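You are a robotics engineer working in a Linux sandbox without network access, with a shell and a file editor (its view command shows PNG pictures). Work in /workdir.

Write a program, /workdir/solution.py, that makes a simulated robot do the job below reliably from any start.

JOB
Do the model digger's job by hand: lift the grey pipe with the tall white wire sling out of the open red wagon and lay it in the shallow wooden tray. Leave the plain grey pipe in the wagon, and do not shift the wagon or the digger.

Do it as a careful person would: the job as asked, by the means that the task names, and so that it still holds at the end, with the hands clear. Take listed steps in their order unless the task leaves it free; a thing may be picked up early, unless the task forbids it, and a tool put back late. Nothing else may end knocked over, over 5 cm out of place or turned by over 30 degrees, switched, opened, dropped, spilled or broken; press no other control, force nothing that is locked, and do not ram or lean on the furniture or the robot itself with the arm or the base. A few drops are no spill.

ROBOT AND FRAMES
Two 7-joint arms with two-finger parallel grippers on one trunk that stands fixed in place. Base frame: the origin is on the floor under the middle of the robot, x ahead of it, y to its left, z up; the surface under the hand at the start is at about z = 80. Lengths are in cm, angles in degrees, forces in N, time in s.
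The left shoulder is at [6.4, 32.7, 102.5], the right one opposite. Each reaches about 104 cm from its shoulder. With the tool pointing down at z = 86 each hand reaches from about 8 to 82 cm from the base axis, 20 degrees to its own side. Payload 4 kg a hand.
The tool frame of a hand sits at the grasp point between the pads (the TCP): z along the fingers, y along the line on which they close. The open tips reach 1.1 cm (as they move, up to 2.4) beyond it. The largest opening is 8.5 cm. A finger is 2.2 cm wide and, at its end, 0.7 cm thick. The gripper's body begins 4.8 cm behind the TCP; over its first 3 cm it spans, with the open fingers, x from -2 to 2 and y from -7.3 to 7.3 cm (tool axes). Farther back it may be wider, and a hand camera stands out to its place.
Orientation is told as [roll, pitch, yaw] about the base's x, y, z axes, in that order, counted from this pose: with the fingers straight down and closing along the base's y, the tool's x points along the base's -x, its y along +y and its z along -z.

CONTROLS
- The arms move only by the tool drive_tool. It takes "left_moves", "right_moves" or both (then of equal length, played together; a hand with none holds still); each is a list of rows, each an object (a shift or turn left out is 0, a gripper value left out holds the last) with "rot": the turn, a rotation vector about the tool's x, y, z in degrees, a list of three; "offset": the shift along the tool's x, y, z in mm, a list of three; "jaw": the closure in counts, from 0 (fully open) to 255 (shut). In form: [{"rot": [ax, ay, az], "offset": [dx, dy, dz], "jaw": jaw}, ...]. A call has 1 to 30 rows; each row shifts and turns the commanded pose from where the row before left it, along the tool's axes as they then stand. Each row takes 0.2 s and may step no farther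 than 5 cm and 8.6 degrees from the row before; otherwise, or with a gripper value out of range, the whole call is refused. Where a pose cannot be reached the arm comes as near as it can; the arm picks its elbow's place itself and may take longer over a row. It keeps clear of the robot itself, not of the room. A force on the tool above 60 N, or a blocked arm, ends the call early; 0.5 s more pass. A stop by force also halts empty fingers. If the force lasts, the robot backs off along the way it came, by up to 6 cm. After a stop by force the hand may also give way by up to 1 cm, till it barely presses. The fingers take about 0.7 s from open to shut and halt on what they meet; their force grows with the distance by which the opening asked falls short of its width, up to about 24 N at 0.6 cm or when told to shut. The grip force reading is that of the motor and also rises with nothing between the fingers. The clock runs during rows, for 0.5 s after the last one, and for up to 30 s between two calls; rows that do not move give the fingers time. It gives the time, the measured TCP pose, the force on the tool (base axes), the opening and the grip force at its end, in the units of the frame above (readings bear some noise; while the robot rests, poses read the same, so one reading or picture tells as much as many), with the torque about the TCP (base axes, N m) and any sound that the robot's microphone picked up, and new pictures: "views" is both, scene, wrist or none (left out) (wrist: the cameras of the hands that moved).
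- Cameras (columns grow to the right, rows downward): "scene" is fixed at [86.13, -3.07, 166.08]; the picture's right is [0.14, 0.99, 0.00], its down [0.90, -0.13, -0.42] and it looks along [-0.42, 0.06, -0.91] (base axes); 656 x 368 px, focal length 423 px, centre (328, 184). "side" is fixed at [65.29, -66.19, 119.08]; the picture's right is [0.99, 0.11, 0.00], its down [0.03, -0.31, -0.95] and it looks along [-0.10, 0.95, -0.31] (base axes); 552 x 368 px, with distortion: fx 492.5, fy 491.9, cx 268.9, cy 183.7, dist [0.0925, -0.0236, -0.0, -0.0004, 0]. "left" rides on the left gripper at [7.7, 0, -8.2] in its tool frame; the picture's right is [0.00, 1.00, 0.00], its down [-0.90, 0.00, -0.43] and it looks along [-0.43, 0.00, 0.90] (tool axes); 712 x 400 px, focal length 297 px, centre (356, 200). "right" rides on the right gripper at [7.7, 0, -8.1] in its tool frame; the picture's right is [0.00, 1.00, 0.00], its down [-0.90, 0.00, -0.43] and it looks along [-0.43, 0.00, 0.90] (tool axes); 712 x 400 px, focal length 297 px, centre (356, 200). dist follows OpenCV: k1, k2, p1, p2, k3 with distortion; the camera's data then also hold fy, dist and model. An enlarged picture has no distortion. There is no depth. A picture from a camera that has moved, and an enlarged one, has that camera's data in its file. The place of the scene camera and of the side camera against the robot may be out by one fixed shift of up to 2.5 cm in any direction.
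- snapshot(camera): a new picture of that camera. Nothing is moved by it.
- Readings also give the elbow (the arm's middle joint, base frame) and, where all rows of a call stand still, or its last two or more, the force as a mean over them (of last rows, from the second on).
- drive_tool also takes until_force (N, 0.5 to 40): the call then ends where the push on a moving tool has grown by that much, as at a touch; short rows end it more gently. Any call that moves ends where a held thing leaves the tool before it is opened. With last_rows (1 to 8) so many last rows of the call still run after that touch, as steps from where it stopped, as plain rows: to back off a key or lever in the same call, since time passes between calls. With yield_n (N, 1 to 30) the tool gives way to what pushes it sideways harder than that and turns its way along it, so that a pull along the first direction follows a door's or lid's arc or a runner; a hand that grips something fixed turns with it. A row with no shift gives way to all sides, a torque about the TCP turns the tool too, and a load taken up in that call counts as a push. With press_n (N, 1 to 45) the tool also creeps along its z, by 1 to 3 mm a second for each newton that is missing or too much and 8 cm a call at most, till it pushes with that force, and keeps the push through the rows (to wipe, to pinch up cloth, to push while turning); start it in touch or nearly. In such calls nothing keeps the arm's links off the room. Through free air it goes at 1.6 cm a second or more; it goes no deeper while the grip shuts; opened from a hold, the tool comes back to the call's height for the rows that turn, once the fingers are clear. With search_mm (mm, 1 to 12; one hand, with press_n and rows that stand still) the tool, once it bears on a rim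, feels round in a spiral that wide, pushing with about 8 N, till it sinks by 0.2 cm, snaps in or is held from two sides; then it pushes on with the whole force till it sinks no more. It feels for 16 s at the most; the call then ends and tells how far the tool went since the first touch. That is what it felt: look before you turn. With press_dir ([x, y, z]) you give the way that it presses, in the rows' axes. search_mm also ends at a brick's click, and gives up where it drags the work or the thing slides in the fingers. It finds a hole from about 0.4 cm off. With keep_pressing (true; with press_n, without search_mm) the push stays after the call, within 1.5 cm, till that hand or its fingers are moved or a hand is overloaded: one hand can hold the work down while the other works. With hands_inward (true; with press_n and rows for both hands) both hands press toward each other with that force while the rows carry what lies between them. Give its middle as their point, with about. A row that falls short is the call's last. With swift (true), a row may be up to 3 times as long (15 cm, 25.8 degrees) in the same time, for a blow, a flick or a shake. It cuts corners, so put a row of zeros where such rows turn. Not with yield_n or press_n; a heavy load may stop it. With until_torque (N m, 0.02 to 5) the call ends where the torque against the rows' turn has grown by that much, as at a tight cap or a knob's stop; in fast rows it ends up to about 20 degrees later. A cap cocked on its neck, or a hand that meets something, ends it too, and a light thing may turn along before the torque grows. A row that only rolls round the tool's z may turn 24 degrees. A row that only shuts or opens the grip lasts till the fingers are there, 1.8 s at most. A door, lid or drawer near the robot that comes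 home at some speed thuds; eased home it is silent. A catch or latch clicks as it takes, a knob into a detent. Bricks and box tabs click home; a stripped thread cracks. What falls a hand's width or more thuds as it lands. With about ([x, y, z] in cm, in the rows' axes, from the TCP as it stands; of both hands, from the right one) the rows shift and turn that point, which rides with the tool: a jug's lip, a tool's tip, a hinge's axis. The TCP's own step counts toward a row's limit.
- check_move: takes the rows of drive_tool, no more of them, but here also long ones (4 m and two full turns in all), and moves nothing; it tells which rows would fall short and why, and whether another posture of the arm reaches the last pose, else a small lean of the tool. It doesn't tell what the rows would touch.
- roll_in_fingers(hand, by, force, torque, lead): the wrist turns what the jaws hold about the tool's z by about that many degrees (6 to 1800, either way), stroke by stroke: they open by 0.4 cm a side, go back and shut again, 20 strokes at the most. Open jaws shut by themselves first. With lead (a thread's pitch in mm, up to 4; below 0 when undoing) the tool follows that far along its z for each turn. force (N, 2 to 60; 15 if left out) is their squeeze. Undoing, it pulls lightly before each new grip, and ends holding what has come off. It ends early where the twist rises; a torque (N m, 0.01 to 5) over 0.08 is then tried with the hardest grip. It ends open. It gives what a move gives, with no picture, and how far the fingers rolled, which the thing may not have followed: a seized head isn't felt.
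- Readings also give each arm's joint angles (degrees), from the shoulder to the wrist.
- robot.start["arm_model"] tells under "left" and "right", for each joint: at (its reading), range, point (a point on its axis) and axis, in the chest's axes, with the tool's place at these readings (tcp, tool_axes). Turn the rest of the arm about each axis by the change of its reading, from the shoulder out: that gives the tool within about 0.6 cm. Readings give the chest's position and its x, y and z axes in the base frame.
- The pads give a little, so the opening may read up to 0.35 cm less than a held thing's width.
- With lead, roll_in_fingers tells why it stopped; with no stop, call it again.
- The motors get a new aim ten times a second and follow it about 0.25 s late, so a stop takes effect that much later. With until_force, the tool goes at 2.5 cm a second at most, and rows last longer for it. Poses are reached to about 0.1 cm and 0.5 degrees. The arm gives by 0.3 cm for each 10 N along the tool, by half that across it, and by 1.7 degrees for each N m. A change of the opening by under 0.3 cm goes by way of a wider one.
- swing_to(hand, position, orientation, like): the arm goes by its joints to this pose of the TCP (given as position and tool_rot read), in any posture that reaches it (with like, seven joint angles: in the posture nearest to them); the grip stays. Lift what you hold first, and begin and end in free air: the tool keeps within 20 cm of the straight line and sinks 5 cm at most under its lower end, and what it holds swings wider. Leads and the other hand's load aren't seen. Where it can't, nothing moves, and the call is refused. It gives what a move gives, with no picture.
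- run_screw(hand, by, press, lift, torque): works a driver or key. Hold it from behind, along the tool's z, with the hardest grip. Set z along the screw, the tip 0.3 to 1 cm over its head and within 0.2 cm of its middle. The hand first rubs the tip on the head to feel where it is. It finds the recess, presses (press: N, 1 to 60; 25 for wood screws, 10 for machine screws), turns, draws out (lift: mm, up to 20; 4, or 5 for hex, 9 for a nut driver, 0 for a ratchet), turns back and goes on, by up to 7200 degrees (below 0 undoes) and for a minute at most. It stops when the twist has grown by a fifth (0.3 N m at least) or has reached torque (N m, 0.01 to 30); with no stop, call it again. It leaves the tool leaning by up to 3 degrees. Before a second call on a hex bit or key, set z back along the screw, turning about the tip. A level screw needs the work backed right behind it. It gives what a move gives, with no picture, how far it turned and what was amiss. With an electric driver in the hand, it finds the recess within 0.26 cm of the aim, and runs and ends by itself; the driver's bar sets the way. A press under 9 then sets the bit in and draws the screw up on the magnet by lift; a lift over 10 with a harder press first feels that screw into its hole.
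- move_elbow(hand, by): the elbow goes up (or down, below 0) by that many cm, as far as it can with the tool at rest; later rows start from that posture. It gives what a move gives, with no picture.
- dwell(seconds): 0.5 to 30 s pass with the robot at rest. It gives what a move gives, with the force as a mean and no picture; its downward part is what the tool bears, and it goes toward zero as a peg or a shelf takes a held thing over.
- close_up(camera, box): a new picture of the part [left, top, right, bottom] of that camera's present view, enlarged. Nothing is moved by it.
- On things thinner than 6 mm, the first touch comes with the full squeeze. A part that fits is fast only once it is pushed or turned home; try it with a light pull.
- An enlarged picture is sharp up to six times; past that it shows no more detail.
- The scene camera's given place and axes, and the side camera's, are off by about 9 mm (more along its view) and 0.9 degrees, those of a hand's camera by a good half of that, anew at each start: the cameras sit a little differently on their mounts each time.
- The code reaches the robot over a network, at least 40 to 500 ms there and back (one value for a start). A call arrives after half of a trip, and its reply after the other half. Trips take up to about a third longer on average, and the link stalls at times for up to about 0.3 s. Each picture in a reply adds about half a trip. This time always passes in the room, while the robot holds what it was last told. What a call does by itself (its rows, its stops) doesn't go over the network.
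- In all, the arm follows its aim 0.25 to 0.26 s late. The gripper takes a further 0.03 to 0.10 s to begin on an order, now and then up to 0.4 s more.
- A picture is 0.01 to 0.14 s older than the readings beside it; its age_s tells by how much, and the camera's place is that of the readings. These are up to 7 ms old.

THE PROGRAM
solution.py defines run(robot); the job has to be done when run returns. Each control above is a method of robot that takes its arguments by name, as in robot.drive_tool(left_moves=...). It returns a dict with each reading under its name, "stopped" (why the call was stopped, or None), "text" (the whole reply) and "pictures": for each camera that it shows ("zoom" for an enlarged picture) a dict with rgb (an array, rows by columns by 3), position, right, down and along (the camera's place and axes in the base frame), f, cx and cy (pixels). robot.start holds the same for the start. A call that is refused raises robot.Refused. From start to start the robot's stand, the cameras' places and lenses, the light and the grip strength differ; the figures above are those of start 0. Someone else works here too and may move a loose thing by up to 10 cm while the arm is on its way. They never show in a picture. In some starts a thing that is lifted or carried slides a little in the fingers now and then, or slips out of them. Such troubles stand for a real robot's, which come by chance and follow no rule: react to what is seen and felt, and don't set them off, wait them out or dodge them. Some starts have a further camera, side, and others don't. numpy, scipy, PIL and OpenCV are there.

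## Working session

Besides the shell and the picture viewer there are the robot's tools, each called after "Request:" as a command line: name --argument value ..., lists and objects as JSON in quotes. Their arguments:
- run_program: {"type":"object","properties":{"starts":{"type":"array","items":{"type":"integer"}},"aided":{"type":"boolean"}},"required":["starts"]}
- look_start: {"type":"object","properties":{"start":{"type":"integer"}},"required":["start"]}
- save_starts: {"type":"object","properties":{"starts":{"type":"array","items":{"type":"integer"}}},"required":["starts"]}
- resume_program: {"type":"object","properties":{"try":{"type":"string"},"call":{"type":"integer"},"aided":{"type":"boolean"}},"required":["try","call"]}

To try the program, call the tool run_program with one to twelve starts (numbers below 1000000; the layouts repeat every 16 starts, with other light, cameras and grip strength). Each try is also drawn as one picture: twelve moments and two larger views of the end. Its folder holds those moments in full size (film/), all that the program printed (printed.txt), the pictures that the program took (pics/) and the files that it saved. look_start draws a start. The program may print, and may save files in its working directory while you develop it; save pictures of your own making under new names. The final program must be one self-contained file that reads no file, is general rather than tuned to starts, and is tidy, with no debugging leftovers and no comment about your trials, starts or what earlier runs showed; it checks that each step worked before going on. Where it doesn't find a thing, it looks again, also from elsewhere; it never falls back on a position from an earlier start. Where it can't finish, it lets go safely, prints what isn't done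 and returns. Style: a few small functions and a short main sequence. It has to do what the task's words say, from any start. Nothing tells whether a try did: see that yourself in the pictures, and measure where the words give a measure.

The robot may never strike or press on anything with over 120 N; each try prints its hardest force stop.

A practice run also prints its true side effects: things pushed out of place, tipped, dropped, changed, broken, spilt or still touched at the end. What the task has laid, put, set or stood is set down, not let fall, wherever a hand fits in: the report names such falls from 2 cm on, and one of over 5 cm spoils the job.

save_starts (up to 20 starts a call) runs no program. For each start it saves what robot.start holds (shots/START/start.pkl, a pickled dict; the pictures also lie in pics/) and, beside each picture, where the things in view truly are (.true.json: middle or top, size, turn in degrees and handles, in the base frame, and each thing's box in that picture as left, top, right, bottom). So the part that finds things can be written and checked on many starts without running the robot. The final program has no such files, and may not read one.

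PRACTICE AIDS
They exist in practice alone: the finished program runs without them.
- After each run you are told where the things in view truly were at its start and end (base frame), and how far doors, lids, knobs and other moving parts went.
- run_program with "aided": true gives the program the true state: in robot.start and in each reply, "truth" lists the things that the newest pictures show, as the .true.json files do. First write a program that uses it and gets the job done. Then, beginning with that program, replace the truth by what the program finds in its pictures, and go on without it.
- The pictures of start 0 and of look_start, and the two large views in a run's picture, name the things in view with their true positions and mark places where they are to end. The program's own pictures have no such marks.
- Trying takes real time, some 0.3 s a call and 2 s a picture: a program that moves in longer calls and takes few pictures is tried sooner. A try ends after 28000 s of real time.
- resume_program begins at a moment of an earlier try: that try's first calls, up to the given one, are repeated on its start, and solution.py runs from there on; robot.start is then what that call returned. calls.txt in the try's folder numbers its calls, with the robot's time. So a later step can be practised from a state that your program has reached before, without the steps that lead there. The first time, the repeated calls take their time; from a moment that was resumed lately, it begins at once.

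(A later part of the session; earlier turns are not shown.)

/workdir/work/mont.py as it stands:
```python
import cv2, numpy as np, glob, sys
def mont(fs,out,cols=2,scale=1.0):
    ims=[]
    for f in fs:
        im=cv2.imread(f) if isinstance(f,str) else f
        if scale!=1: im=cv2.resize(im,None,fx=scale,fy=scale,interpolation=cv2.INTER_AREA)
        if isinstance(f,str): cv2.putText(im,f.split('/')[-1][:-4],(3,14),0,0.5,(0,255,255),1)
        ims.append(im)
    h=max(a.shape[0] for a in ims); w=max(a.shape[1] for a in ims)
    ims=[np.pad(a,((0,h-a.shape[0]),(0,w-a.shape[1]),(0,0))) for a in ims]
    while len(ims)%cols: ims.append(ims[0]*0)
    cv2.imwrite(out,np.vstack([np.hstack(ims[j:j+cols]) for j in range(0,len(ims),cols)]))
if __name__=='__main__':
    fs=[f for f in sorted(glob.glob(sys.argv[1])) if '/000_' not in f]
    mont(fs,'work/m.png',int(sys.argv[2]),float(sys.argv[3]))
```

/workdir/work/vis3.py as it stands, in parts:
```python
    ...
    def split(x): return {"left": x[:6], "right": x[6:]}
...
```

Request:
run_program --starts '[2001,2002,2003,2004,2005,2006,2007,2008,2009,2010,2011,2012]'

```text
start 2001: the program ran to its end; ended at 90 s after 41 calls; force stops 0; side effects: none; picture: runs/024_start2001/film.png
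truly, at the start (base frame, cm): pipe with the wire sling middle [83.9, 2.7, 89.2], turned -90.0 degrees; pipe tray top [66.0, 0.0, 80.3], turned -90.0 degrees; pipe tray middle [66.0, 0.0, 81.0], turned -90.0 degrees
truly, at the end (base frame, cm): pipe with the wire sling middle [65.8, 0.3, 84.4], turned -91.0 degrees; pipe tray top [66.0, 0.0, 80.3], turned -90.0 degrees; pipe tray middle [66.0, 0.0, 81.0], turned -90.0 degrees; bucket link middle [87.0, 4.0, 101.2], turned to 0.0 degrees (shut 0.0, open 80.0); grey pipe middle [81.5, 2.9, 86.3], turned -90.0 degrees; bucket rocker middle [88.2, 3.7, 101.9], turned to -0.0 degrees (shut 0.0, open 80.0); lifting hook middle [85.8, 4.3, 98.3], turned to -0.0 degrees (shut 0.0, open 70.0); digger coupler middle [87.7, 3.9, 99.6], turned to -0.0 degrees (shut 0.0, open 22.0); servo push rod middle [90.0, 1.8, 104.2], turned to 0.0 degrees (shut 0.0, open 80.0); digger stick middle [92.1, 2.7, 105.3], turned to -0.0 degrees (shut 0.0, open 28.0); servo horn middle [92.1, 1.4, 106.1], turned to -0.0 degrees (shut 0.0, open 80.0); brown digger bucket middle [88.1, 3.7, 96.9], turned -117.0 degrees; red wagon middle [84.4, 2.5, 84.0], turned -90.0 degrees; red wagon second wheelset middle [84.4, -3.8, 82.3], turned to 0.0 degrees (shut 0.0, open 360.0); red wagon third wheelset middle [84.4, 8.6, 82.3], turned to 0.0 degrees (shut 0.0, open 360.0); red wagon first wheelset middle [84.4, -9.1, 82.3], turned to 0.0 degrees (shut 0.0, open 360.0)
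truly, parts that move: lifting hook turns from 0 (shut) to 70 (open) degrees: -0 at the start, -0 to -0 on the way, -0 at the end; yellow wagon second wheelset turns from 0 (shut) to 360 (open) degrees: -0 at the start, -0 to -0 on the way, -0 at the end; bucket link turns from 0 (shut) to 80 (open) degrees: 0 at the start, 0 to 0 on the way, 0 at the end; yellow wagon first wheelset turns from 0 (shut) to 360 (open) degrees: -0 at the start, -0 to -0 on the way, -0 at the end; yellow wagon coupling loop turns from 0 (shut) to 50 (open) degrees: -0 at the start, -0 to -0 on the way, -0 at the end; bucket rocker turns from 0 (shut) to 80 (open) degrees: -0 at the start, -0 to -0 on the way, -0 at the end; digger coupler turns from 0 (shut) to 22 (open) degrees: -0 at the start, -0 to -0 on the way, -0 at the end; yellow wagon third wheelset turns from 0 (shut) to 360 (open) degrees: -0 at the start, -0 to -0 on the way, -0 at the end
Done: the slung pipe lies in the tray.

start 2002: the program ran to its end; ended at 93 s after 41 calls; force stops 0; side effects: none; picture: runs/024_start2002/film.png
truly, at the start (base frame, cm): pipe with the wire sling middle [78.9, 2.7, 89.2], turned -90.0 degrees; pipe tray top [61.0, 0.0, 80.3], turned -90.0 degrees; pipe tray middle [61.0, 0.0, 81.0], turned -90.0 degrees; red wagon coupling loop middle [79.4, -12.2, 83.3], turned to -0.0 degrees (shut 0.0, open 50.0); red wagon first wheelset middle [79.4, -9.1, 82.3], turned to 0.0 degrees (shut 0.0, open 360.0); grey pipe middle [76.5, 2.9, 86.3], turned -90.0 degrees; red wagon second wheelset middle [79.4, -3.8, 82.3], turned to 0.0 degrees (shut 0.0, open 360.0); lifting hook middle [80.8, 4.3, 98.3], turned to -0.0 degrees (shut 0.0, open 70.0); bucket link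 middle [82.0, 4.0, 101.2], turned to 0.0 degrees (shut 0.0, open 80.0); digger coupler middle [82.7, 3.9, 99.6], turned to -0.0 degrees (shut 0.0, open 22.0); brown digger bucket middle [83.1, 3.7, 96.9], turned -117.0 degrees; bucket rocker middle [83.2, 3.7, 101.9], turned to -0.0 degrees (shut 0.0, open 80.0); servo push rod middle [85.1, 1.8, 104.3], turned to 0.0 degrees (shut 0.0, open 80.0); red wagon middle [79.4, 2.5, 84.0], turned -90.0 degrees; tied bundle of pipes middle [77.7, 33.3, 87.2], turned -90.0 degrees; green locomotive first wheelset middle [79.4, -47.8, 82.3], turned to -0.0 degrees (shut 0.0, open 360.0)
truly, at the end (base frame, cm): pipe with the wire sling middle [60.9, 0.0, 84.4], turned -93.0 degrees; pipe tray top [61.0, 0.0, 80.3], turned -90.0 degrees; pipe tray middle [61.0, 0.0, 81.0], turned -90.0 degrees; grey pipe middle [76.5, 2.9, 86.3], turned -90.0 degrees; bucket link middle [82.0, 4.0, 101.2], turned to 0.0 degrees (shut 0.0, open 80.0); bucket rocker middle [83.2, 3.7, 101.9], turned to -0.0 degrees (shut 0.0, open 80.0); lifting hook middle [80.8, 4.3, 98.3], turned to -0.0 degrees (shut 0.0, open 70.0); digger coupler middle [82.7, 3.9, 99.6], turned to -0.0 degrees (shut 0.0, open 22.0); servo push rod middle [85.0, 1.8, 104.2], turned to 0.0 degrees (shut 0.0, open 80.0); digger stick middle [87.1, 2.7, 105.3], turned to -0.0 degrees (shut 0.0, open 28.0); brown digger bucket middle [83.1, 3.7, 96.9], turned -117.0 degrees; red wagon middle [79.4, 2.5, 84.0], turned -90.0 degrees; servo horn middle [87.1, 1.4, 106.1], turned to -0.0 degrees (shut 0.0, open 80.0); red wagon second wheelset middle [79.4, -3.8, 82.3], turned to 0.0 degrees (shut 0.0, open 360.0); red wagon first wheelset middle [79.4, -9.1, 82.3], turned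 to 0.0 degrees (shut 0.0, open 360.0); red wagon third wheelset middle [79.4, 8.6, 82.3], turned to 0.0 degrees (shut 0.0, open 360.0)
truly, parts that move: red wagon coupling loop turns from 0 (shut) to 50 (open) degrees: -0 at the start, -0 to -0 on the way, -0 at the end; red wagon first wheelset turns from 0 (shut) to 360 (open) degrees: 0 at the start, 0 to 0 on the way, 0 at the end; red wagon second wheelset turns from 0 (shut) to 360 (open) degrees: 0 at the start, 0 to 0 on the way, 0 at the end; lifting hook turns from 0 (shut) to 70 (open) degrees: -0 at the start, -0 to -0 on the way, -0 at the end; bucket link turns from 0 (shut) to 80 (open) degrees: 0 at the start, 0 to 0 on the way, 0 at the end; digger coupler turns from 0 (shut) to 22 (open) degrees: -0 at the start, -0 to -0 on the way, -0 at the end; bucket rocker turns from 0 (shut) to 80 (open) degrees: -0 at the start, -0 to -0 on the way, -0 at the end; servo push rod turns from 0 (shut) to 80 (open) degrees: 0 at the start, 0 to 0 on the way, 0 at the end
Done: the slung pipe lies in the tray.

start 2003: the program ran to its end; ended at 79 s after 41 calls; force stops 0; side effects: none; picture: runs/024_start2003/film.png
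truly, at the start (base frame, cm): pipe with the wire sling middle [78.9, 7.7, 89.2], turned -90.0 degrees; pipe tray top [61.0, 5.0, 80.3], turned -90.0 degrees; pipe tray middle [61.0, 5.0, 81.0], turned -90.0 degrees; tied bundle of pipes middle [77.7, 38.3, 87.2], turned -90.0 degrees; bucket link middle [82.0, 9.0, 101.2], turned to 0.0 degrees (shut 0.0, open 80.0); yellow wagon coupling loop middle [79.4, 23.1, 83.3], turned to -0.0 degrees (shut 0.0, open 50.0); yellow wagon first wheelset middle [79.4, 26.2, 82.3], turned to -0.0 degrees (shut 0.0, open 360.0); digger coupler middle [82.7, 8.9, 99.6], turned to -0.0 degrees (shut 0.0, open 22.0); grey pipe middle [76.5, 7.9, 86.3], turned -90.0 degrees; brown digger bucket middle [83.1, 8.7, 96.9], turned -117.0 degrees; yellow wagon second wheelset middle [79.4, 31.5, 82.3], turned to -0.0 degrees (shut 0.0, open 360.0); bucket rocker middle [83.2, 8.7, 101.9], turned to -0.0 degrees (shut 0.0, open 80.0); yellow wagon middle [79.4, 37.8, 84.0], turned -90.0 degrees; red wagon fourth wheelset middle [79.4, 18.8, 82.3], turned to 0.0 degrees (shut 0.0, open 360.0); pipe with the small wire loop middle [81.3, 39.5, 87.1], turned -90.0 degrees; red wagon third wheelset middle [79.4, 13.6, 82.3], turned to 0.0 degrees (shut 0.0, open 360.0)
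truly, at the end (base frame, cm): pipe with the wire sling middle [61.0, 5.1, 84.4], turned -92.0 degrees; pipe tray top [61.0, 5.0, 80.3], turned -90.0 degrees; pipe tray middle [61.0, 5.0, 81.0], turned -90.0 degrees; bucket link middle [82.0, 9.0, 101.2], turned to 0.0 degrees (shut 0.0, open 80.0); grey pipe middle [76.5, 7.9, 86.3], turned -90.0 degrees; bucket rocker middle [83.2, 8.7, 101.9], turned to -0.0 degrees (shut 0.0, open 80.0); lifting hook middle [80.8, 9.3, 98.3], turned to -0.0 degrees (shut 0.0, open 70.0); digger coupler middle [82.7, 8.9, 99.6], turned to -0.0 degrees (shut 0.0, open 22.0); servo push rod middle [85.1, 6.8, 104.2], turned to 0.0 degrees (shut 0.0, open 80.0); digger stick middle [87.1, 7.7, 105.3], turned to -0.0 degrees (shut 0.0, open 28.0); servo horn middle [87.1, 6.4, 106.1], turned to -0.0 degrees (shut 0.0, open 80.0); brown digger bucket middle [83.1, 8.7, 96.9], turned -117.0 degrees; red wagon middle [79.4, 7.5, 84.0], turned -90.0 degrees; red wagon second wheelset middle [79.4, 1.2, 82.3], turned to 0.0 degrees (shut 0.0, open 360.0); stick push rod middle [90.6, 7.0, 107.3], turned to 0.0 degrees (shut 0.0, open 80.0); stick servo horn middle [90.4, 6.9, 104.8], turned to -0.0 degrees (shut 0.0, open 80.0)
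truly, parts that move: bucket link turns from 0 (shut) to 80 (open) degrees: 0 at the start, 0 to 0 on the way, 0 at the end; yellow wagon coupling loop turns from 0 (shut) to 50 (open) degrees: -0 at the start, -0 to -0 on the way, -0 at the end; yellow wagon first wheelset turns from 0 (shut) to 360 (open) degrees: -0 at the start, -0 to -0 on the way, -0 at the end; digger coupler turns from 0 (shut) to 22 (open) degrees: -0 at the start, -0 to -0 on the way, -0 at the end; yellow wagon second wheelset turns from 0 (shut) to 360 (open) degrees: -0 at the start, -0 to -0 on the way, -0 at the end; bucket rocker turns from 0 (shut) to 80 (open) degrees: -0 at the start, -0 to -0 on the way, -0 at the end; red wagon fourth wheelset turns from 0 (shut) to 360 (open) degrees: 0 at the start, 0 to 0 on the way, 0 at the end; red wagon third wheelset turns from 0 (shut) to 360 (open) degrees: 0 at the start, 0 to 0 on the way, 0 at the end
Done: the slung pipe lies in the tray.

start 2004: the program ran to its end; ended at 77 s after 41 calls; force stops 0; side effects: none; picture: runs/024_start2004/film.png
truly, at the start (base frame, cm): pipe with the wire sling middle [83.9, 2.7, 89.2], turned -90.0 degrees; pipe tray top [66.0, 0.0, 80.3], turned -90.0 degrees; pipe tray middle [66.0, 0.0, 81.0], turned -90.0 degrees
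truly, at the end (base frame, cm): pipe with the wire sling middle [65.9, 0.1, 84.4], turned -93.0 degrees; pipe tray top [66.0, 0.0, 80.3], turned -90.0 degrees; pipe tray middle [66.0, 0.0, 81.0], turned -90.0 degrees; grey pipe middle [81.5, 2.9, 86.3], turned -90.0 degrees; bucket link middle [87.0, 4.1, 101.2], turned to 0.0 degrees (shut 0.0, open 80.0); bucket rocker middle [88.2, 3.8, 101.9], turned to -0.0 degrees (shut 0.0, open 80.0); lifting hook middle [85.8, 4.3, 98.3], turned to -0.0 degrees (shut 0.0, open 70.0); digger coupler middle [87.7, 3.9, 99.6], turned to -0.0 degrees (shut 0.0, open 22.0); servo push rod middle [90.0, 1.8, 104.2], turned to 0.0 degrees (shut 0.0, open 80.0); brown digger bucket middle [88.1, 3.8, 96.9], turned -117.0 degrees; digger stick middle [92.1, 2.7, 105.3], turned to -0.0 degrees (shut 0.0, open 28.0); red wagon middle [84.4, 2.5, 84.0], turned -90.0 degrees; servo horn middle [92.1, 1.4, 106.1], turned to -0.0 degrees (shut 0.0, open 80.0); red wagon second wheelset middle [84.4, -3.8, 82.3], turned to 0.0 degrees (shut 0.0, open 360.0); red wagon third wheelset middle [84.4, 8.6, 82.3], turned to 0.0 degrees (shut 0.0, open 360.0); red wagon first wheelset middle [84.4, -9.1, 82.3], turned to 0.0 degrees (shut 0.0, open 360.0)
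truly, parts that move: yellow wagon second wheelset turns from 0 (shut) to 360 (open) degrees: -0 at the start, -0 to -0 on the way, -0 at the end; yellow wagon third wheelset turns from 0 (shut) to 360 (open) degrees: -0 at the start, -0 to -0 on the way, -0 at the end; yellow wagon first wheelset turns from 0 (shut) to 360 (open) degrees: -0 at the start, -0 to -0 on the way, -0 at the end; lifting hook turns from 0 (shut) to 70 (open) degrees: -0 at the start, -0 to -0 on the way, -0 at the end; yellow wagon coupling loop turns from 0 (shut) to 50 (open) degrees: -0 at the start, -0 to -0 on the way, -0 at the end; bucket link turns from 0 (shut) to 80 (open) degrees: 0 at the start, 0 to 0 on the way, 0 at the end; yellow wagon fourth wheelset turns from 0 (shut) to 360 (open) degrees: -0 at the start, -0 to -0 on the way, -0 at the end; bucket rocker turns from 0 (shut) to 80 (open) degrees: -0 at the start, -0 to -0 on the way, -0 at the end
Done: the slung pipe lies in the tray.

start 2005: the program ran to its end; ended at 79 s after 41 calls; force stops 0; side effects: none; picture: runs/024_start2005/film.png
truly, at the start (base frame, cm): pipe with the wire sling middle [78.9, 2.7, 89.2], turned -90.0 degrees; pipe tray top [61.0, 0.0, 80.3], turned -90.0 degrees; tied bundle of pipes middle [77.7, 33.4, 87.2], turned -90.0 degrees; pipe tray middle [61.0, 0.0, 81.0], turned -90.0 degrees; yellow wagon middle [79.4, 32.8, 84.0], turned -90.0 degrees; yellow wagon second wheelset middle [79.4, 26.5, 82.3], turned to -0.0 degrees (shut 0.0, open 360.0); pipe with the small wire loop middle [81.3, 34.5, 87.1], turned -90.0 degrees; yellow wagon coupling loop middle [79.4, 18.2, 83.3], turned to -0.0 degrees (shut 0.0, open 50.0); yellow wagon first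 wheelset middle [79.4, 21.3, 82.3], turned to -0.0 degrees (shut 0.0, open 360.0); bucket link middle [82.0, 4.1, 101.2], turned to 0.0 degrees (shut 0.0, open 80.0); digger coupler middle [82.7, 3.9, 99.6], turned to -0.0 degrees (shut 0.0, open 22.0); bucket rocker middle [83.2, 3.8, 101.9], turned to -0.0 degrees (shut 0.0, open 80.0); red wagon fourth wheelset middle [79.4, 13.8, 82.3], turned to 0.0 degrees (shut 0.0, open 360.0); brown digger bucket middle [83.1, 3.8, 96.9], turned -117.0 degrees; yellow wagon third wheelset middle [79.4, 38.9, 82.3], turned to -0.0 degrees (shut 0.0, open 360.0); grey pipe middle [76.5, 2.9, 86.3], turned -90.0 degrees
truly, at the end (base frame, cm): pipe with the wire sling middle [60.9, 0.3, 84.4], turned -92.0 degrees; pipe tray top [61.0, 0.0, 80.3], turned -90.0 degrees; pipe tray middle [61.0, 0.0, 81.0], turned -90.0 degrees; bucket link middle [82.0, 4.1, 101.2], turned to 0.0 degrees (shut 0.0, open 80.0); bucket rocker middle [83.2, 3.8, 101.9], turned to -0.0 degrees (shut 0.0, open 80.0); lifting hook middle [80.8, 4.3, 98.3], turned to -0.0 degrees (shut 0.0, open 70.0); digger coupler middle [82.7, 3.9, 99.6], turned to -0.0 degrees (shut 0.0, open 22.0); servo push rod middle [85.0, 1.8, 104.2], turned to 0.0 degrees (shut 0.0, open 80.0); grey pipe middle [76.5, 2.9, 86.3], turned -90.0 degrees; digger stick middle [87.1, 2.7, 105.3], turned to -0.0 degrees (shut 0.0, open 28.0); servo horn middle [87.1, 1.4, 106.1], turned to -0.0 degrees (shut 0.0, open 80.0); brown digger bucket middle [83.1, 3.8, 96.9], turned -117.0 degrees; stick push rod middle [90.6, 2.1, 107.3], turned to 0.0 degrees (shut 0.0, open 80.0); red wagon middle [79.4, 2.5, 84.0], turned -90.0 degrees; stick servo horn middle [90.4, 1.9, 104.8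], turned to -0.0 degrees (shut 0.0, open 80.0); red wagon second wheelset middle [79.4, -3.8, 82.3], turned to 0.0 degrees (shut 0.0, open 360.0)
truly, parts that move: yellow wagon second wheelset turns from 0 (shut) to 360 (open) degrees: -0 at the start, -0 to -0 on the way, -0 at the end; yellow wagon coupling loop turns from 0 (shut) to 50 (open) degrees: -0 at the start, -0 to -0 on the way, -0 at the end; yellow wagon first wheelset turns from 0 (shut) to 360 (open) degrees: -0 at the start, -0 to -0 on the way, -0 at the end; bucket link turns from 0 (shut) to 80 (open) degrees: 0 at the start, 0 to 0 on the way, 0 at the end; digger coupler turns from 0 (shut) to 22 (open) degrees: -0 at the start, -0 to -0 on the way, -0 at the end; bucket rocker turns from 0 (shut) to 80 (open) degrees: -0 at the start, -0 to -0 on the way, -0 at the end; red wagon fourth wheelset turns from 0 (shut) to 360 (open) degrees: 0 at the start, 0 to 0 on the way, 0 at the end; yellow wagon third wheelset turns from 0 (shut) to 360 (open) degrees: -0 at the start, -0 to -0 on the way, -0 at the end
Done: the slung pipe lies in the tray.

start 2006: the program ran to its end; ended at 97 s after 41 calls; force stops 0; side effects: none; picture: runs/024_start2006/film.png
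truly, at the start (base frame, cm): pipe with the wire sling middle [78.9, 7.7, 89.2], turned -90.0 degrees; pipe tray top [61.0, 5.0, 80.3], turned -90.0 degrees; pipe tray middle [61.0, 5.0, 81.0], turned -90.0 degrees; tied bundle of pipes middle [77.7, 38.4, 87.2], turned -90.0 degrees; lifting hook middle [80.8, 9.3, 98.3], turned to -0.0 degrees (shut 0.0, open 70.0); bucket link middle [82.0, 9.1, 101.2], turned to 0.0 degrees (shut 0.0, open 80.0); digger coupler middle [82.7, 8.9, 99.6], turned to -0.0 degrees (shut 0.0, open 22.0); yellow wagon coupling loop middle [79.4, 23.2, 83.3], turned to -0.0 degrees (shut 0.0, open 50.0); bucket rocker middle [83.2, 8.8, 101.9], turned to -0.0 degrees (shut 0.0, open 80.0); brown digger bucket middle [83.1, 8.8, 96.9], turned -117.0 degrees; yellow wagon middle [79.4, 37.8, 84.0], turned -90.0 degrees; yellow wagon first wheelset middle [79.4, 26.3, 82.3], turned to -0.0 degrees (shut 0.0, open 360.0); yellow wagon second wheelset middle [79.4, 31.5, 82.3], turned to -0.0 degrees (shut 0.0, open 360.0); grey pipe middle [76.5, 7.9, 86.3], turned -90.0 degrees; pipe with the small wire loop middle [81.3, 39.5, 87.1], turned -90.0 degrees; red wagon fourth wheelset middle [79.4, 18.8, 82.3], turned to 0.0 degrees (shut 0.0, open 360.0)
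truly, at the end (base frame, cm): pipe with the wire sling middle [60.9, 5.0, 84.4], turned -92.0 degrees; pipe tray top [61.0, 5.0, 80.3], turned -90.0 degrees; pipe tray middle [61.0, 5.0, 81.0], turned -90.0 degrees; bucket link middle [82.0, 9.1, 101.2], turned to 0.0 degrees (shut 0.0, open 80.0); bucket rocker middle [83.2, 8.8, 101.9], turned to -0.0 degrees (shut 0.0, open 80.0); lifting hook middle [80.8, 9.3, 98.3], turned to -0.0 degrees (shut 0.0, open 70.0); grey pipe middle [76.5, 7.9, 86.3], turned -90.0 degrees; digger coupler middle [82.7, 8.9, 99.6], turned to -0.0 degrees (shut 0.0, open 22.0); servo push rod middle [85.0, 6.8, 104.2], turned to 0.0 degrees (shut 0.0, open 80.0); digger stick middle [87.1, 7.7, 105.3], turned to -0.0 degrees (shut 0.0, open 28.0); servo horn middle [87.1, 6.4, 106.1], turned to -0.0 degrees (shut 0.0, open 80.0); brown digger bucket middle [83.1, 8.8, 96.9], turned -117.0 degrees; red wagon middle [79.4, 7.5, 84.0], turned -90.0 degrees; stick push rod middle [90.6, 7.1, 107.3], turned to 0.0 degrees (shut 0.0, open 80.0); red wagon second wheelset middle [79.4, 1.2, 82.3], turned to 0.0 degrees (shut 0.0, open 360.0); red wagon first wheelset middle [79.4, -4.1, 82.3], turned to 0.0 degrees (shut 0.0, open 360.0)
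truly, parts that move: lifting hook turns from 0 (shut) to 70 (open) degrees: -0 at the start, -0 to -0 on the way, -0 at the end; bucket link turns from 0 (shut) to 80 (open) degrees: 0 at the start, 0 to 0 on the way, 0 at the end; digger coupler turns from 0 (shut) to 22 (open) degrees: -0 at the start, -0 to -0 on the way, -0 at the end; yellow wagon coupling loop turns from 0 (shut) to 50 (open) degrees: -0 at the start, -0 to -0 on the way, -0 at the end; bucket rocker turns from 0 (shut) to 80 (open) degrees: -0 at the start, -0 to -0 on the way, -0 at the end; yellow wagon first wheelset turns from 0 (shut) to 360 (open) degrees: -0 at the start, -0 to -0 on the way, -0 at the end; yellow wagon second wheelset turns from 0 (shut) to 360 (open) degrees: -0 at the start, -0 to -0 on the way, -0 at the end; red wagon fourth wheelset turns from 0 (shut) to 360 (open) degrees: 0 at the start, 0 to 0 on the way, 0 at the end
Done: the slung pipe lies in the tray.

start 2007: the program ran to its end; ended at 77 s after 41 calls; force stops 0; side effects: none; picture: runs/024_start2007/film.png
truly, at the start (base frame, cm): pipe with the wire sling middle [83.9, 2.7, 89.2], turned -90.0 degrees; pipe tray top [66.0, 0.0, 80.3], turned -90.0 degrees; pipe tray middle [66.0, 0.0, 81.0], turned -90.0 degrees
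truly, at the end (base frame, cm): pipe with the wire sling middle [65.9, 0.2, 84.4], turned -90.0 degrees; pipe tray top [66.0, 0.0, 80.3], turned -90.0 degrees; pipe tray middle [66.0, 0.0, 81.0], turned -90.0 degrees; grey pipe middle [81.5, 2.9, 86.3], turned -90.0 degrees; bucket link middle [87.0, 4.0, 101.2], turned to 0.0 degrees (shut 0.0, open 80.0); bucket rocker middle [88.2, 3.7, 101.9], turned to -0.0 degrees (shut 0.0, open 80.0); lifting hook middle [85.8, 4.3, 98.3], turned to -0.0 degrees (shut 0.0, open 70.0); digger coupler middle [87.7, 3.9, 99.6], turned to -0.0 degrees (shut 0.0, open 22.0); servo push rod middle [90.0, 1.8, 104.2], turned to 0.0 degrees (shut 0.0, open 80.0); brown digger bucket middle [88.1, 3.7, 96.9], turned -117.0 degrees; red wagon middle [84.4, 2.5, 84.0], turned -90.0 degrees; digger stick middle [92.1, 2.7, 105.3], turned to -0.0 degrees (shut 0.0, open 28.0); servo horn middle [92.1, 1.4, 106.1], turned to -0.0 degrees (shut 0.0, open 80.0); red wagon second wheelset middle [84.4, -3.8, 82.3], turned to 0.0 degrees (shut 0.0, open 360.0); red wagon third wheelset middle [84.4, 8.6, 82.3], turned to 0.0 degrees (shut 0.0, open 360.0); red wagon first wheelset middle [84.4, -9.1, 82.3], turned to 0.0 degrees (shut 0.0, open 360.0)
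truly, parts that move: yellow wagon second wheelset turns from 0 (shut) to 360 (open) degrees: -0 at the start, -0 to -0 on the way, -0 at the end; yellow wagon third wheelset turns from 0 (shut) to 360 (open) degrees: -0 at the start, -0 to -0 on the way, -0 at the end; yellow wagon first wheelset turns from 0 (shut) to 360 (open) degrees: -0 at the start, -0 to -0 on the way, -0 at the end; lifting hook turns from 0 (shut) to 70 (open) degrees: -0 at the start, -0 to -0 on the way, -0 at the end; bucket link turns from 0 (shut) to 80 (open) degrees: 0 at the start, 0 to 0 on the way, 0 at the end; yellow wagon coupling loop turns from 0 (shut) to 50 (open) degrees: -0 at the start, -0 to -0 on the way, -0 at the end; yellow wagon fourth wheelset turns from 0 (shut) to 360 (open) degrees: -0 at the start, -0 to -0 on the way, -0 at the end; bucket rocker turns from 0 (shut) to 80 (open) degrees: -0 at the start, -0 to -0 on the way, -0 at the end
Done: the slung pipe lies in the tray.

start 2008: the program ran to its end; ended at 81 s after 41 calls; force stops 0; side effects: none; picture: runs/024_start2008/film.png
truly, at the start (base frame, cm): pipe with the wire sling middle [78.9, 2.7, 89.2], turned -90.0 degrees; pipe tray top [61.0, 0.0, 80.3], turned -90.0 degrees; pipe tray middle [61.0, 0.0, 81.0], turned -90.0 degrees; grey pipe middle [76.5, 2.9, 86.3], turned -90.0 degrees; bucket link middle [82.0, 4.0, 101.2], turned to 0.0 degrees (shut 0.0, open 80.0); digger coupler middle [82.7, 3.9, 99.6], turned to -0.0 degrees (shut 0.0, open 22.0); brown digger bucket middle [83.1, 3.7, 96.9], turned -117.0 degrees; bucket rocker middle [83.2, 3.7, 101.9], turned to -0.0 degrees (shut 0.0, open 80.0); tied bundle of pipes middle [77.7, 33.3, 87.2],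 turned -90.0 degrees; yellow wagon coupling loop middle [79.4, 18.1, 83.3], turned to -0.0 degrees (shut 0.0, open 50.0); red wagon fourth wheelset middle [79.4, 13.8, 82.3], turned to 0.0 degrees (shut 0.0, open 360.0); yellow wagon first wheelset middle [79.4, 21.2, 82.3], turned to -0.0 degrees (shut 0.0, open 360.0); red wagon third wheelset middle [79.4, 8.6, 82.3], turned to 0.0 degrees (shut 0.0, open 360.0); yellow wagon second wheelset middle [79.4, 26.5, 82.3], turned to -0.0 degrees (shut 0.0, open 360.0); servo push rod middle [85.1, 1.8, 104.3], turned to 0.0 degrees (shut 0.0, open 80.0)
truly, at the end (base frame, cm): pipe with the wire sling middle [61.1, 0.3, 84.4], turned -93.0 degrees; pipe tray top [61.0, 0.0, 80.3], turned -90.0 degrees; pipe tray middle [61.0, 0.0, 81.0], turned -90.0 degrees; grey pipe middle [76.5, 2.9, 86.3], turned -90.0 degrees; bucket link middle [82.0, 4.0, 101.2], turned to 0.0 degrees (shut 0.0, open 80.0); lifting hook middle [80.8, 4.3, 98.3], turned to -0.0 degrees (shut 0.0, open 70.0); bucket rocker middle [83.2, 3.7, 101.9], turned to -0.0 degrees (shut 0.0, open 80.0); digger coupler middle [82.7, 3.9, 99.6], turned to -0.0 degrees (shut 0.0, open 22.0); servo push rod middle [85.0, 1.8, 104.2], turned to 0.0 degrees (shut 0.0, open 80.0); brown digger bucket middle [83.1, 3.7, 96.9], turned -117.0 degrees; red wagon middle [79.4, 2.5, 84.0], turned -90.0 degrees; digger stick middle [87.1, 2.7, 105.3], turned to -0.0 degrees (shut 0.0, open 28.0); servo horn middle [87.1, 1.4, 106.1], turned to -0.0 degrees (shut 0.0, open 80.0); red wagon second wheelset middle [79.4, -3.8, 82.3], turned to 0.0 degrees (shut 0.0, open 360.0); red wagon third wheelset middle [79.4, 8.6, 82.3], turned to 0.0 degrees (shut 0.0, open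 360.0); red wagon first wheelset middle [79.4, -9.1, 82.3], turned to 0.0 degrees (shut 0.0, open 360.0)
truly, parts that move: bucket link turns from 0 (shut) to 80 (open) degrees: 0 at the start, 0 to 0 on the way, 0 at the end; digger coupler turns from 0 (shut) to 22 (open) degrees: -0 at the start, -0 to -0 on the way, -0 at the end; bucket rocker turns from 0 (shut) to 80 (open) degrees: -0 at the start, -0 to -0 on the way, -0 at the end; yellow wagon coupling loop turns from 0 (shut) to 50 (open) degrees: -0 at the start, -0 to -0 on the way, -0 at the end; red wagon fourth wheelset turns from 0 (shut) to 360 (open) degrees: 0 at the start, 0 to 0 on the way, 0 at the end; yellow wagon first wheelset turns from 0 (shut) to 360 (open) degrees: -0 at the start, -0 to -0 on the way, -0 at the end; red wagon third wheelset turns from 0 (shut) to 360 (open) degrees: 0 at the start, 0 to 0 on the way, 0 at the end; yellow wagon second wheelset turns from 0 (shut) to 360 (open) degrees: -0 at the start, -0 to -0 on the way, -0 at the end
Done: the slung pipe lies in the tray.

start 2009: the program ran to its end; ended at 87 s after 41 calls; force stops 0; side effects: none; picture: runs/024_start2009/film.png
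truly, at the start (base frame, cm): pipe with the wire sling middle [78.9, 7.7, 89.2], turned -90.0 degrees; pipe tray top [61.0, 5.0, 80.3], turned -90.0 degrees; pipe tray middle [61.0, 5.0, 81.0], turned -90.0 degrees; tied bundle of pipes middle [77.7, 38.3, 87.2], turned -90.0 degrees; bucket link middle [82.0, 9.0, 101.2], turned to 0.0 degrees (shut 0.0, open 80.0); digger coupler middle [82.7, 8.9, 99.6], turned to -0.0 degrees (shut 0.0, open 22.0); bucket rocker middle [83.2, 8.7, 101.9], turned to -0.0 degrees (shut 0.0, open 80.0); brown digger bucket middle [83.1, 8.7, 96.9], turned -117.0 degrees; yellow wagon coupling loop middle [79.4, 23.1, 83.3], turned to -0.0 degrees (shut 0.0, open 50.0); grey pipe middle [76.5, 7.9, 86.3], turned -90.0 degrees; yellow wagon first wheelset middle [79.4, 26.2, 82.3], turned to -0.0 degrees (shut 0.0, open 360.0); yellow wagon middle [79.4, 37.8, 84.0], turned -90.0 degrees; yellow wagon second wheelset middle [79.4, 31.5, 82.3], turned to -0.0 degrees (shut 0.0, open 360.0); pipe with the small wire loop middle [81.3, 39.5, 87.1], turned -90.0 degrees; red wagon fourth wheelset middle [79.4, 18.8, 82.3], turned to 0.0 degrees (shut 0.0, open 360.0); servo push rod middle [85.1, 6.8, 104.3], turned to 0.0 degrees (shut 0.0, open 80.0)
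truly, at the end (base frame, cm): pipe with the wire sling middle [60.8, 5.4, 84.4], turned -92.0 degrees; pipe tray top [61.0, 5.0, 80.3], turned -90.0 degrees; pipe tray middle [61.0, 5.0, 81.0], turned -90.0 degrees; bucket link middle [82.0, 9.0, 101.2], turned to 0.0 degrees (shut 0.0, open 80.0); grey pipe middle [76.5, 7.9, 86.3], turned -90.0 degrees; bucket rocker middle [83.2, 8.7, 101.9], turned to -0.0 degrees (shut 0.0, open 80.0); lifting hook middle [80.8, 9.3, 98.3], turned to -0.0 degrees (shut 0.0, open 70.0); digger coupler middle [82.7, 8.9, 99.6], turned to -0.0 degrees (shut 0.0, open 22.0); servo push rod middle [85.1, 6.8, 104.2], turned to 0.0 degrees (shut 0.0, open 80.0); digger stick middle [87.1, 7.7, 105.3], turned to -0.0 degrees (shut 0.0, open 28.0); brown digger bucket middle [83.1, 8.7, 96.9], turned -117.0 degrees; servo horn middle [87.1, 6.4, 106.1], turned to -0.0 degrees (shut 0.0, open 80.0); red wagon middle [79.4, 7.5, 84.0], turned -90.0 degrees; red wagon second wheelset middle [79.4, 1.2, 82.3], turned to 0.0 degrees (shut 0.0, open 360.0); red wagon third wheelset middle [79.4, 13.6, 82.3], turned to 0.0 degrees (shut 0.0, open 360.0); red wagon first wheelset middle [79.4, -4.1, 82.3], turned to 0.0 degrees (shut 0.0, open 360.0)
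truly, parts that move: bucket link turns from 0 (shut) to 80 (open) degrees: 0 at the start, 0 to 0 on the way, 0 at the end; digger coupler turns from 0 (shut) to 22 (open) degrees: -0 at the start, -0 to -0 on the way, -0 at the end; bucket rocker turns from 0 (shut) to 80 (open) degrees: -0 at the start, -0 to -0 on the way, -0 at the end; yellow wagon coupling loop turns from 0 (shut) to 50 (open) degrees: -0 at the start, -0 to -0 on the way, -0 at the end; yellow wagon first wheelset turns from 0 (shut) to 360 (open) degrees: -0 at the start, -0 to -0 on the way, -0 at the end; yellow wagon second wheelset turns from 0 (shut) to 360 (open) degrees: -0 at the start, -0 to -0 on the way, -0 at the end; red wagon fourth wheelset turns from 0 (shut) to 360 (open) degrees: 0 at the start, 0 to 0 on the way, 0 at the end; servo push rod turns from 0 (shut) to 80 (open) degrees: 0 at the start, 0 to 0 on the way, 0 at the end
Done: the slung pipe lies in the tray.

start 2010: the program ran to its end; ended at 78 s after 41 calls; force stops 0; side effects: none; picture: runs/024_start2010/film.png
truly, at the start (base frame, cm): pipe with the wire sling middle [83.9, 2.7, 89.2], turned -90.0 degrees; pipe tray top [66.0, 0.0, 80.3], turned -90.0 degrees; pipe tray middle [66.0, 0.0, 81.0], turned -90.0 degrees
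truly, at the end (base frame, cm): pipe with the wire sling middle [66.0, 0.2, 84.4], turned -93.0 degrees; pipe tray top [66.0, 0.0, 80.3], turned -90.0 degrees; pipe tray middle [66.0, 0.0, 81.0], turned -90.0 degrees; grey pipe middle [81.5, 2.9, 86.3], turned -90.0 degrees; bucket link middle [87.0, 4.0, 101.2], turned to 0.0 degrees (shut 0.0, open 80.0); bucket rocker middle [88.2, 3.7, 101.9], turned to -0.0 degrees (shut 0.0, open 80.0); lifting hook middle [85.8, 4.3, 98.3], turned to -0.0 degrees (shut 0.0, open 70.0); digger coupler middle [87.7, 3.9, 99.6], turned to -0.0 degrees (shut 0.0, open 22.0); servo push rod middle [90.0, 1.8, 104.2], turned to 0.0 degrees (shut 0.0, open 80.0); brown digger bucket middle [88.1, 3.7, 96.9], turned -117.0 degrees; red wagon middle [84.4, 2.5, 84.0], turned -90.0 degrees; digger stick middle [92.1, 2.7, 105.3], turned to -0.0 degrees (shut 0.0, open 28.0); servo horn middle [92.1, 1.4, 106.1], turned to -0.0 degrees (shut 0.0, open 80.0); red wagon second wheelset middle [84.4, -3.8, 82.3], turned to 0.0 degrees (shut 0.0, open 360.0); red wagon first wheelset middle [84.4, -9.1, 82.3], turned to 0.0 degrees (shut 0.0, open 360.0); red wagon third wheelset middle [84.4, 8.6, 82.3], turned to 0.0 degrees (shut 0.0, open 360.0)
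truly, parts that move: yellow wagon second wheelset turns from 0 (shut) to 360 (open) degrees: -0 at the start, -0 to -0 on the way, -0 at the end; yellow wagon third wheelset turns from 0 (shut) to 360 (open) degrees: -0 at the start, -0 to -0 on the way, -0 at the end; yellow wagon first wheelset turns from 0 (shut) to 360 (open) degrees: -0 at the start, -0 to -0 on the way, -0 at the end; yellow wagon coupling loop turns from 0 (shut) to 50 (open) degrees: -0 at the start, -0 to -0 on the way, -0 at the end; yellow wagon fourth wheelset turns from 0 (shut) to 360 (open) degrees: -0 at the start, -0 to -0 on the way, -0 at the end; lifting hook turns from 0 (shut) to 70 (open) degrees: -0 at the start, -0 to -0 on the way, -0 at the end; bucket link turns from 0 (shut) to 80 (open) degrees: 0 at the start, 0 to 0 on the way, 0 at the end; bucket rocker turns from 0 (shut) to 80 (open) degrees: -0 at the start, -0 to -0 on the way, -0 at the end
Done: the slung pipe lies in the tray.

start 2011: the program ran to its end; ended at 81 s after 41 calls; force stops 0; side effects: none; picture: runs/024_start2011/film.png
truly, at the start (base frame, cm): pipe with the wire sling middle [78.9, 2.7, 89.2], turned -90.0 degrees; pipe tray top [61.0, 0.0, 80.3], turned -90.0 degrees; pipe tray middle [61.0, 0.0, 81.0], turned -90.0 degrees; grey pipe middle [76.5, 2.9, 86.3], turned -90.0 degrees; bucket link middle [82.0, 4.0, 101.2], turned to 0.0 degrees (shut 0.0, open 80.0); brown digger bucket middle [83.1, 3.7, 96.9], turned -117.0 degrees; digger coupler middle [82.7, 3.9, 99.6], turned to -0.0 degrees (shut 0.0, open 22.0); bucket rocker middle [83.2, 3.7, 101.9], turned to -0.0 degrees (shut 0.0, open 80.0); yellow wagon coupling loop middle [79.4, 18.1,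 83.3], turned to -0.0 degrees (shut 0.0, open 50.0); tied bundle of pipes middle [77.7, 33.3, 87.2], turned -90.0 degrees; red wagon fourth wheelset middle [79.4, 13.8, 82.3], turned to 0.0 degrees (shut 0.0, open 360.0); yellow wagon first wheelset middle [79.4, 21.2, 82.3], turned to -0.0 degrees (shut 0.0, open 360.0); red wagon third wheelset middle [79.4, 8.6, 82.3], turned to 0.0 degrees (shut 0.0, open 360.0); red wagon middle [79.4, 2.5, 84.0], turned -90.0 degrees; servo push rod middle [85.1, 1.8, 104.3], turned to 0.0 degrees (shut 0.0, open 80.0); yellow wagon second wheelset middle [79.4, 26.5, 82.3], turned to -0.0 degrees (shut 0.0, open 360.0)
truly, at the end (base frame, cm): pipe with the wire sling middle [60.8, 0.4, 84.4], turned -92.0 degrees; pipe tray top [61.0, 0.0, 80.3], turned -90.0 degrees; pipe tray middle [61.0, 0.0, 81.0], turned -90.0 degrees; bucket link middle [82.0, 4.0, 101.2], turned to 0.0 degrees (shut 0.0, open 80.0); bucket rocker middle [83.2, 3.7, 101.9], turned to -0.0 degrees (shut 0.0, open 80.0); lifting hook middle [80.8, 4.3, 98.3], turned to -0.0 degrees (shut 0.0, open 70.0); digger coupler middle [82.7, 3.9, 99.6], turned to -0.0 degrees (shut 0.0, open 22.0); servo push rod middle [85.0, 1.8, 104.2], turned to 0.0 degrees (shut 0.0, open 80.0); grey pipe middle [76.5, 2.9, 86.3], turned -90.0 degrees; digger stick middle [87.1, 2.7, 105.3], turned to -0.0 degrees (shut 0.0, open 28.0); servo horn middle [87.1, 1.4, 106.1], turned to -0.0 degrees (shut 0.0, open 80.0); brown digger bucket middle [83.1, 3.7, 96.9], turned -117.0 degrees; stick push rod middle [90.6, 2.0, 107.3], turned to 0.0 degrees (shut 0.0, open 80.0); red wagon middle [79.4, 2.5, 84.0], turned -90.0 degrees; stick servo horn middle [90.4, 1.9, 104.8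], turned to -0.0 degrees (shut 0.0, open 80.0); red wagon second wheelset middle [79.4, -3.8, 82.3], turned to 0.0 degrees (shut 0.0, open 360.0)
truly, parts that move: bucket link turns from 0 (shut) to 80 (open) degrees: 0 at the start, 0 to 0 on the way, 0 at the end; digger coupler turns from 0 (shut) to 22 (open) degrees: -0 at the start, -0 to -0 on the way, -0 at the end; bucket rocker turns from 0 (shut) to 80 (open) degrees: -0 at the start, -0 to -0 on the way, -0 at the end; yellow wagon coupling loop turns from 0 (shut) to 50 (open) degrees: -0 at the start, -0 to -0 on the way, -0 at the end; red wagon fourth wheelset turns from 0 (shut) to 360 (open) degrees: 0 at the start, 0 to 0 on the way, 0 at the end; yellow wagon first wheelset turns from 0 (shut) to 360 (open) degrees: -0 at the start, -0 to -0 on the way, -0 at the end; red wagon third wheelset turns from 0 (shut) to 360 (open) degrees: 0 at the start, 0 to 0 on the way, 0 at the end; servo push rod turns from 0 (shut) to 80 (open) degrees: 0 at the start, 0 to 0 on the way, 0 at the end
Done: the slung pipe lies in the tray.

start 2012: the program ran to its end; ended at 92 s after 41 calls; force stops 0; side effects: none; picture: runs/024_start2012/film.png
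truly, at the start (base frame, cm): pipe with the wire sling middle [83.9, 2.7, 89.2], turned -90.0 degrees; pipe tray top [66.0, 0.0, 80.3], turned -90.0 degrees; pipe tray middle [66.0, 0.0, 81.0], turned -90.0 degrees
truly, at the end (base frame, cm): pipe with the wire sling middle [66.3, -0.1, 84.4], turned -95.0 degrees; pipe tray top [66.0, 0.0, 80.3], turned -90.0 degrees; pipe tray middle [66.0, 0.0, 81.0], turned -90.0 degrees; bucket link middle [87.0, 4.0, 101.2], turned to 0.0 degrees (shut 0.0, open 80.0); bucket rocker middle [88.2, 3.7, 101.9], turned to -0.0 degrees (shut 0.0, open 80.0); lifting hook middle [85.8, 4.3, 98.3], turned to -0.0 degrees (shut 0.0, open 70.0); grey pipe middle [81.5, 2.9, 86.3], turned -90.0 degrees; digger coupler middle [87.7, 3.9, 99.6], turned to -0.0 degrees (shut 0.0, open 22.0); servo push rod middle [90.0, 1.8, 104.2], turned to 0.0 degrees (shut 0.0, open 80.0); digger stick middle [92.1, 2.7, 105.3], turned to -0.0 degrees (shut 0.0, open 28.0); servo horn middle [92.1, 1.4, 106.1], turned to -0.0 degrees (shut 0.0, open 80.0); brown digger bucket middle [88.1, 3.7, 96.9], turned -117.0 degrees; red wagon middle [84.4, 2.5, 84.0], turned -90.0 degrees; red wagon second wheelset middle [84.4, -3.8, 82.3], turned to 0.0 degrees (shut 0.0, open 360.0); red wagon third wheelset middle [84.4, 8.6, 82.3], turned to 0.0 degrees (shut 0.0, open 360.0); red wagon first wheelset middle [84.4, -9.1, 82.3], turned to 0.0 degrees (shut 0.0, open 360.0)
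truly, parts that move: yellow wagon second wheelset turns from 0 (shut) to 360 (open) degrees: -0 at the start, -0 to -0 on the way, -0 at the end; lifting hook turns from 0 (shut) to 70 (open) degrees: -0 at the start, -0 to -0 on the way, -0 at the end; bucket link turns from 0 (shut) to 80 (open) degrees: 0 at the start, 0 to 0 on the way, 0 at the end; yellow wagon first wheelset turns from 0 (shut) to 360 (open) degrees: -0 at the start, -0 to -0 on the way, -0 at the end; yellow wagon coupling loop turns from 0 (shut) to 50 (open) degrees: -0 at the start, -0 to -0 on the way, -0 at the end; bucket rocker turns from 0 (shut) to 80 (open) degrees: -0 at the start, -0 to -0 on the way, -0 at the end; yellow wagon third wheelset turns from 0 (shut) to 360 (open) degrees: -0 at the start, -0 to -0 on the way, -0 at the end; digger coupler turns from 0 (shut) to 22 (open) degrees: -0 at the start, -0 to -0 on the way, -0 at the end
Done: the slung pipe lies in the tray.
```

```bash
cd /workdir; md5sum solution.py; cmp solution.py work/sol.py && echo same; cat runs/023_start1040/printed.txt runs/024_start*/printed.txt | sort | uniq -c; python - <<'EOF'
import sys,glob,cv2; sys.path.insert(0,'work')
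from mont import mont
ims=[]
for r in ['runs/023_start1040']+sorted(glob.glob('runs/024_start*')):
    im=cv2.imread(sorted(glob.glob(r+'/pics/*_left.png'))[-1])[20:290,130:560].copy()
    cv2.putText(im,r.split('start')[1],(4,20),0,0.7,(0,255,255),2); ims.append(im)
mont(ims,'work/ends.png',4,0.85)
EOF
```

```text
f2943cdba88add95318906c2dca1c419  solution.py
same
     13 Done: the slung pipe lies in the tray.
```

View /workdir/work/ends.png

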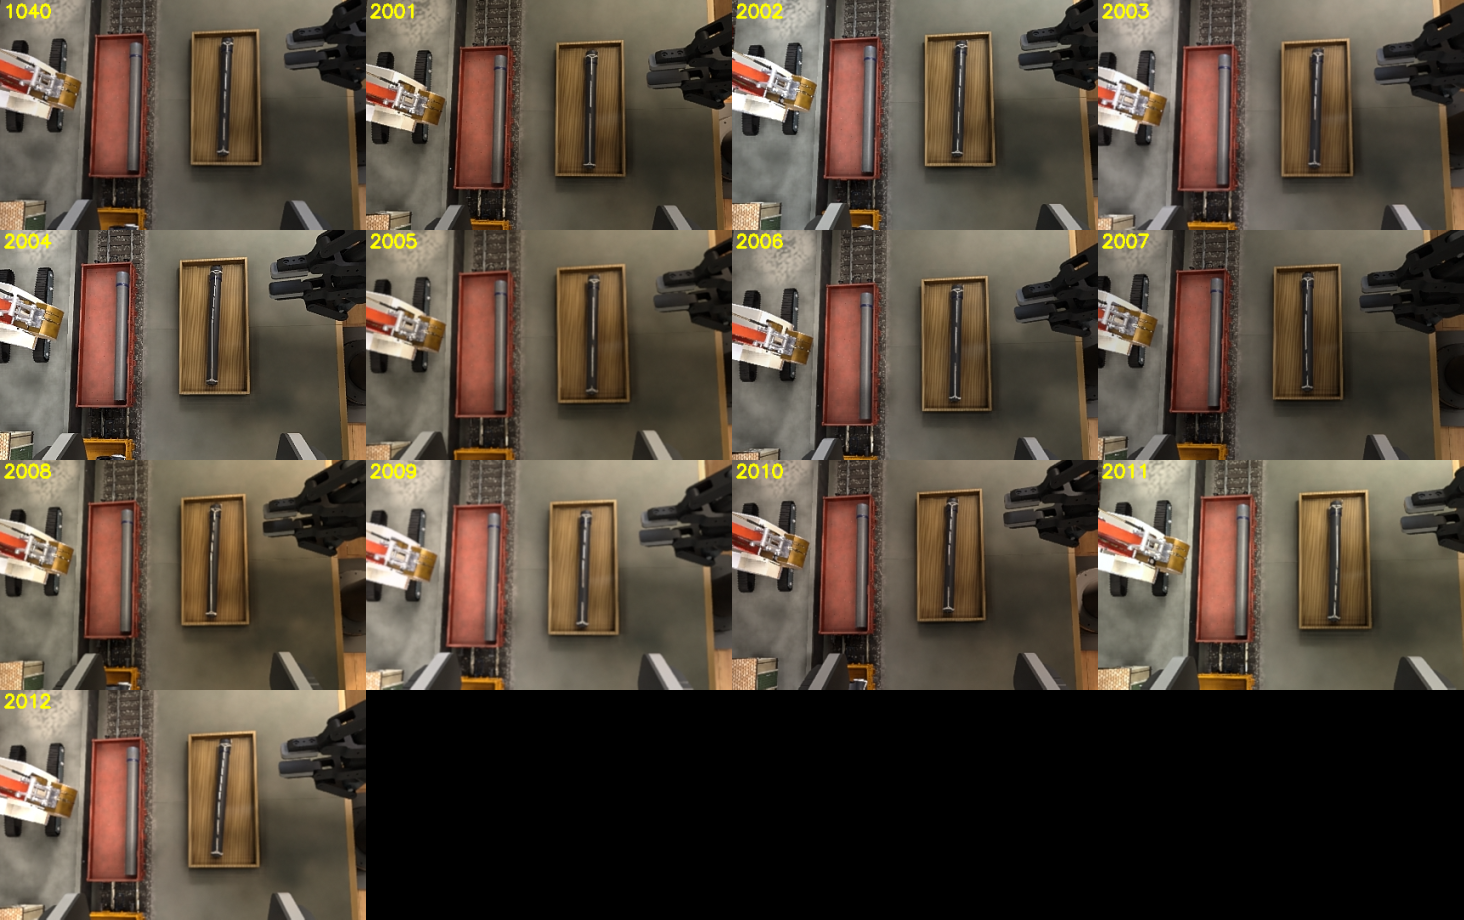

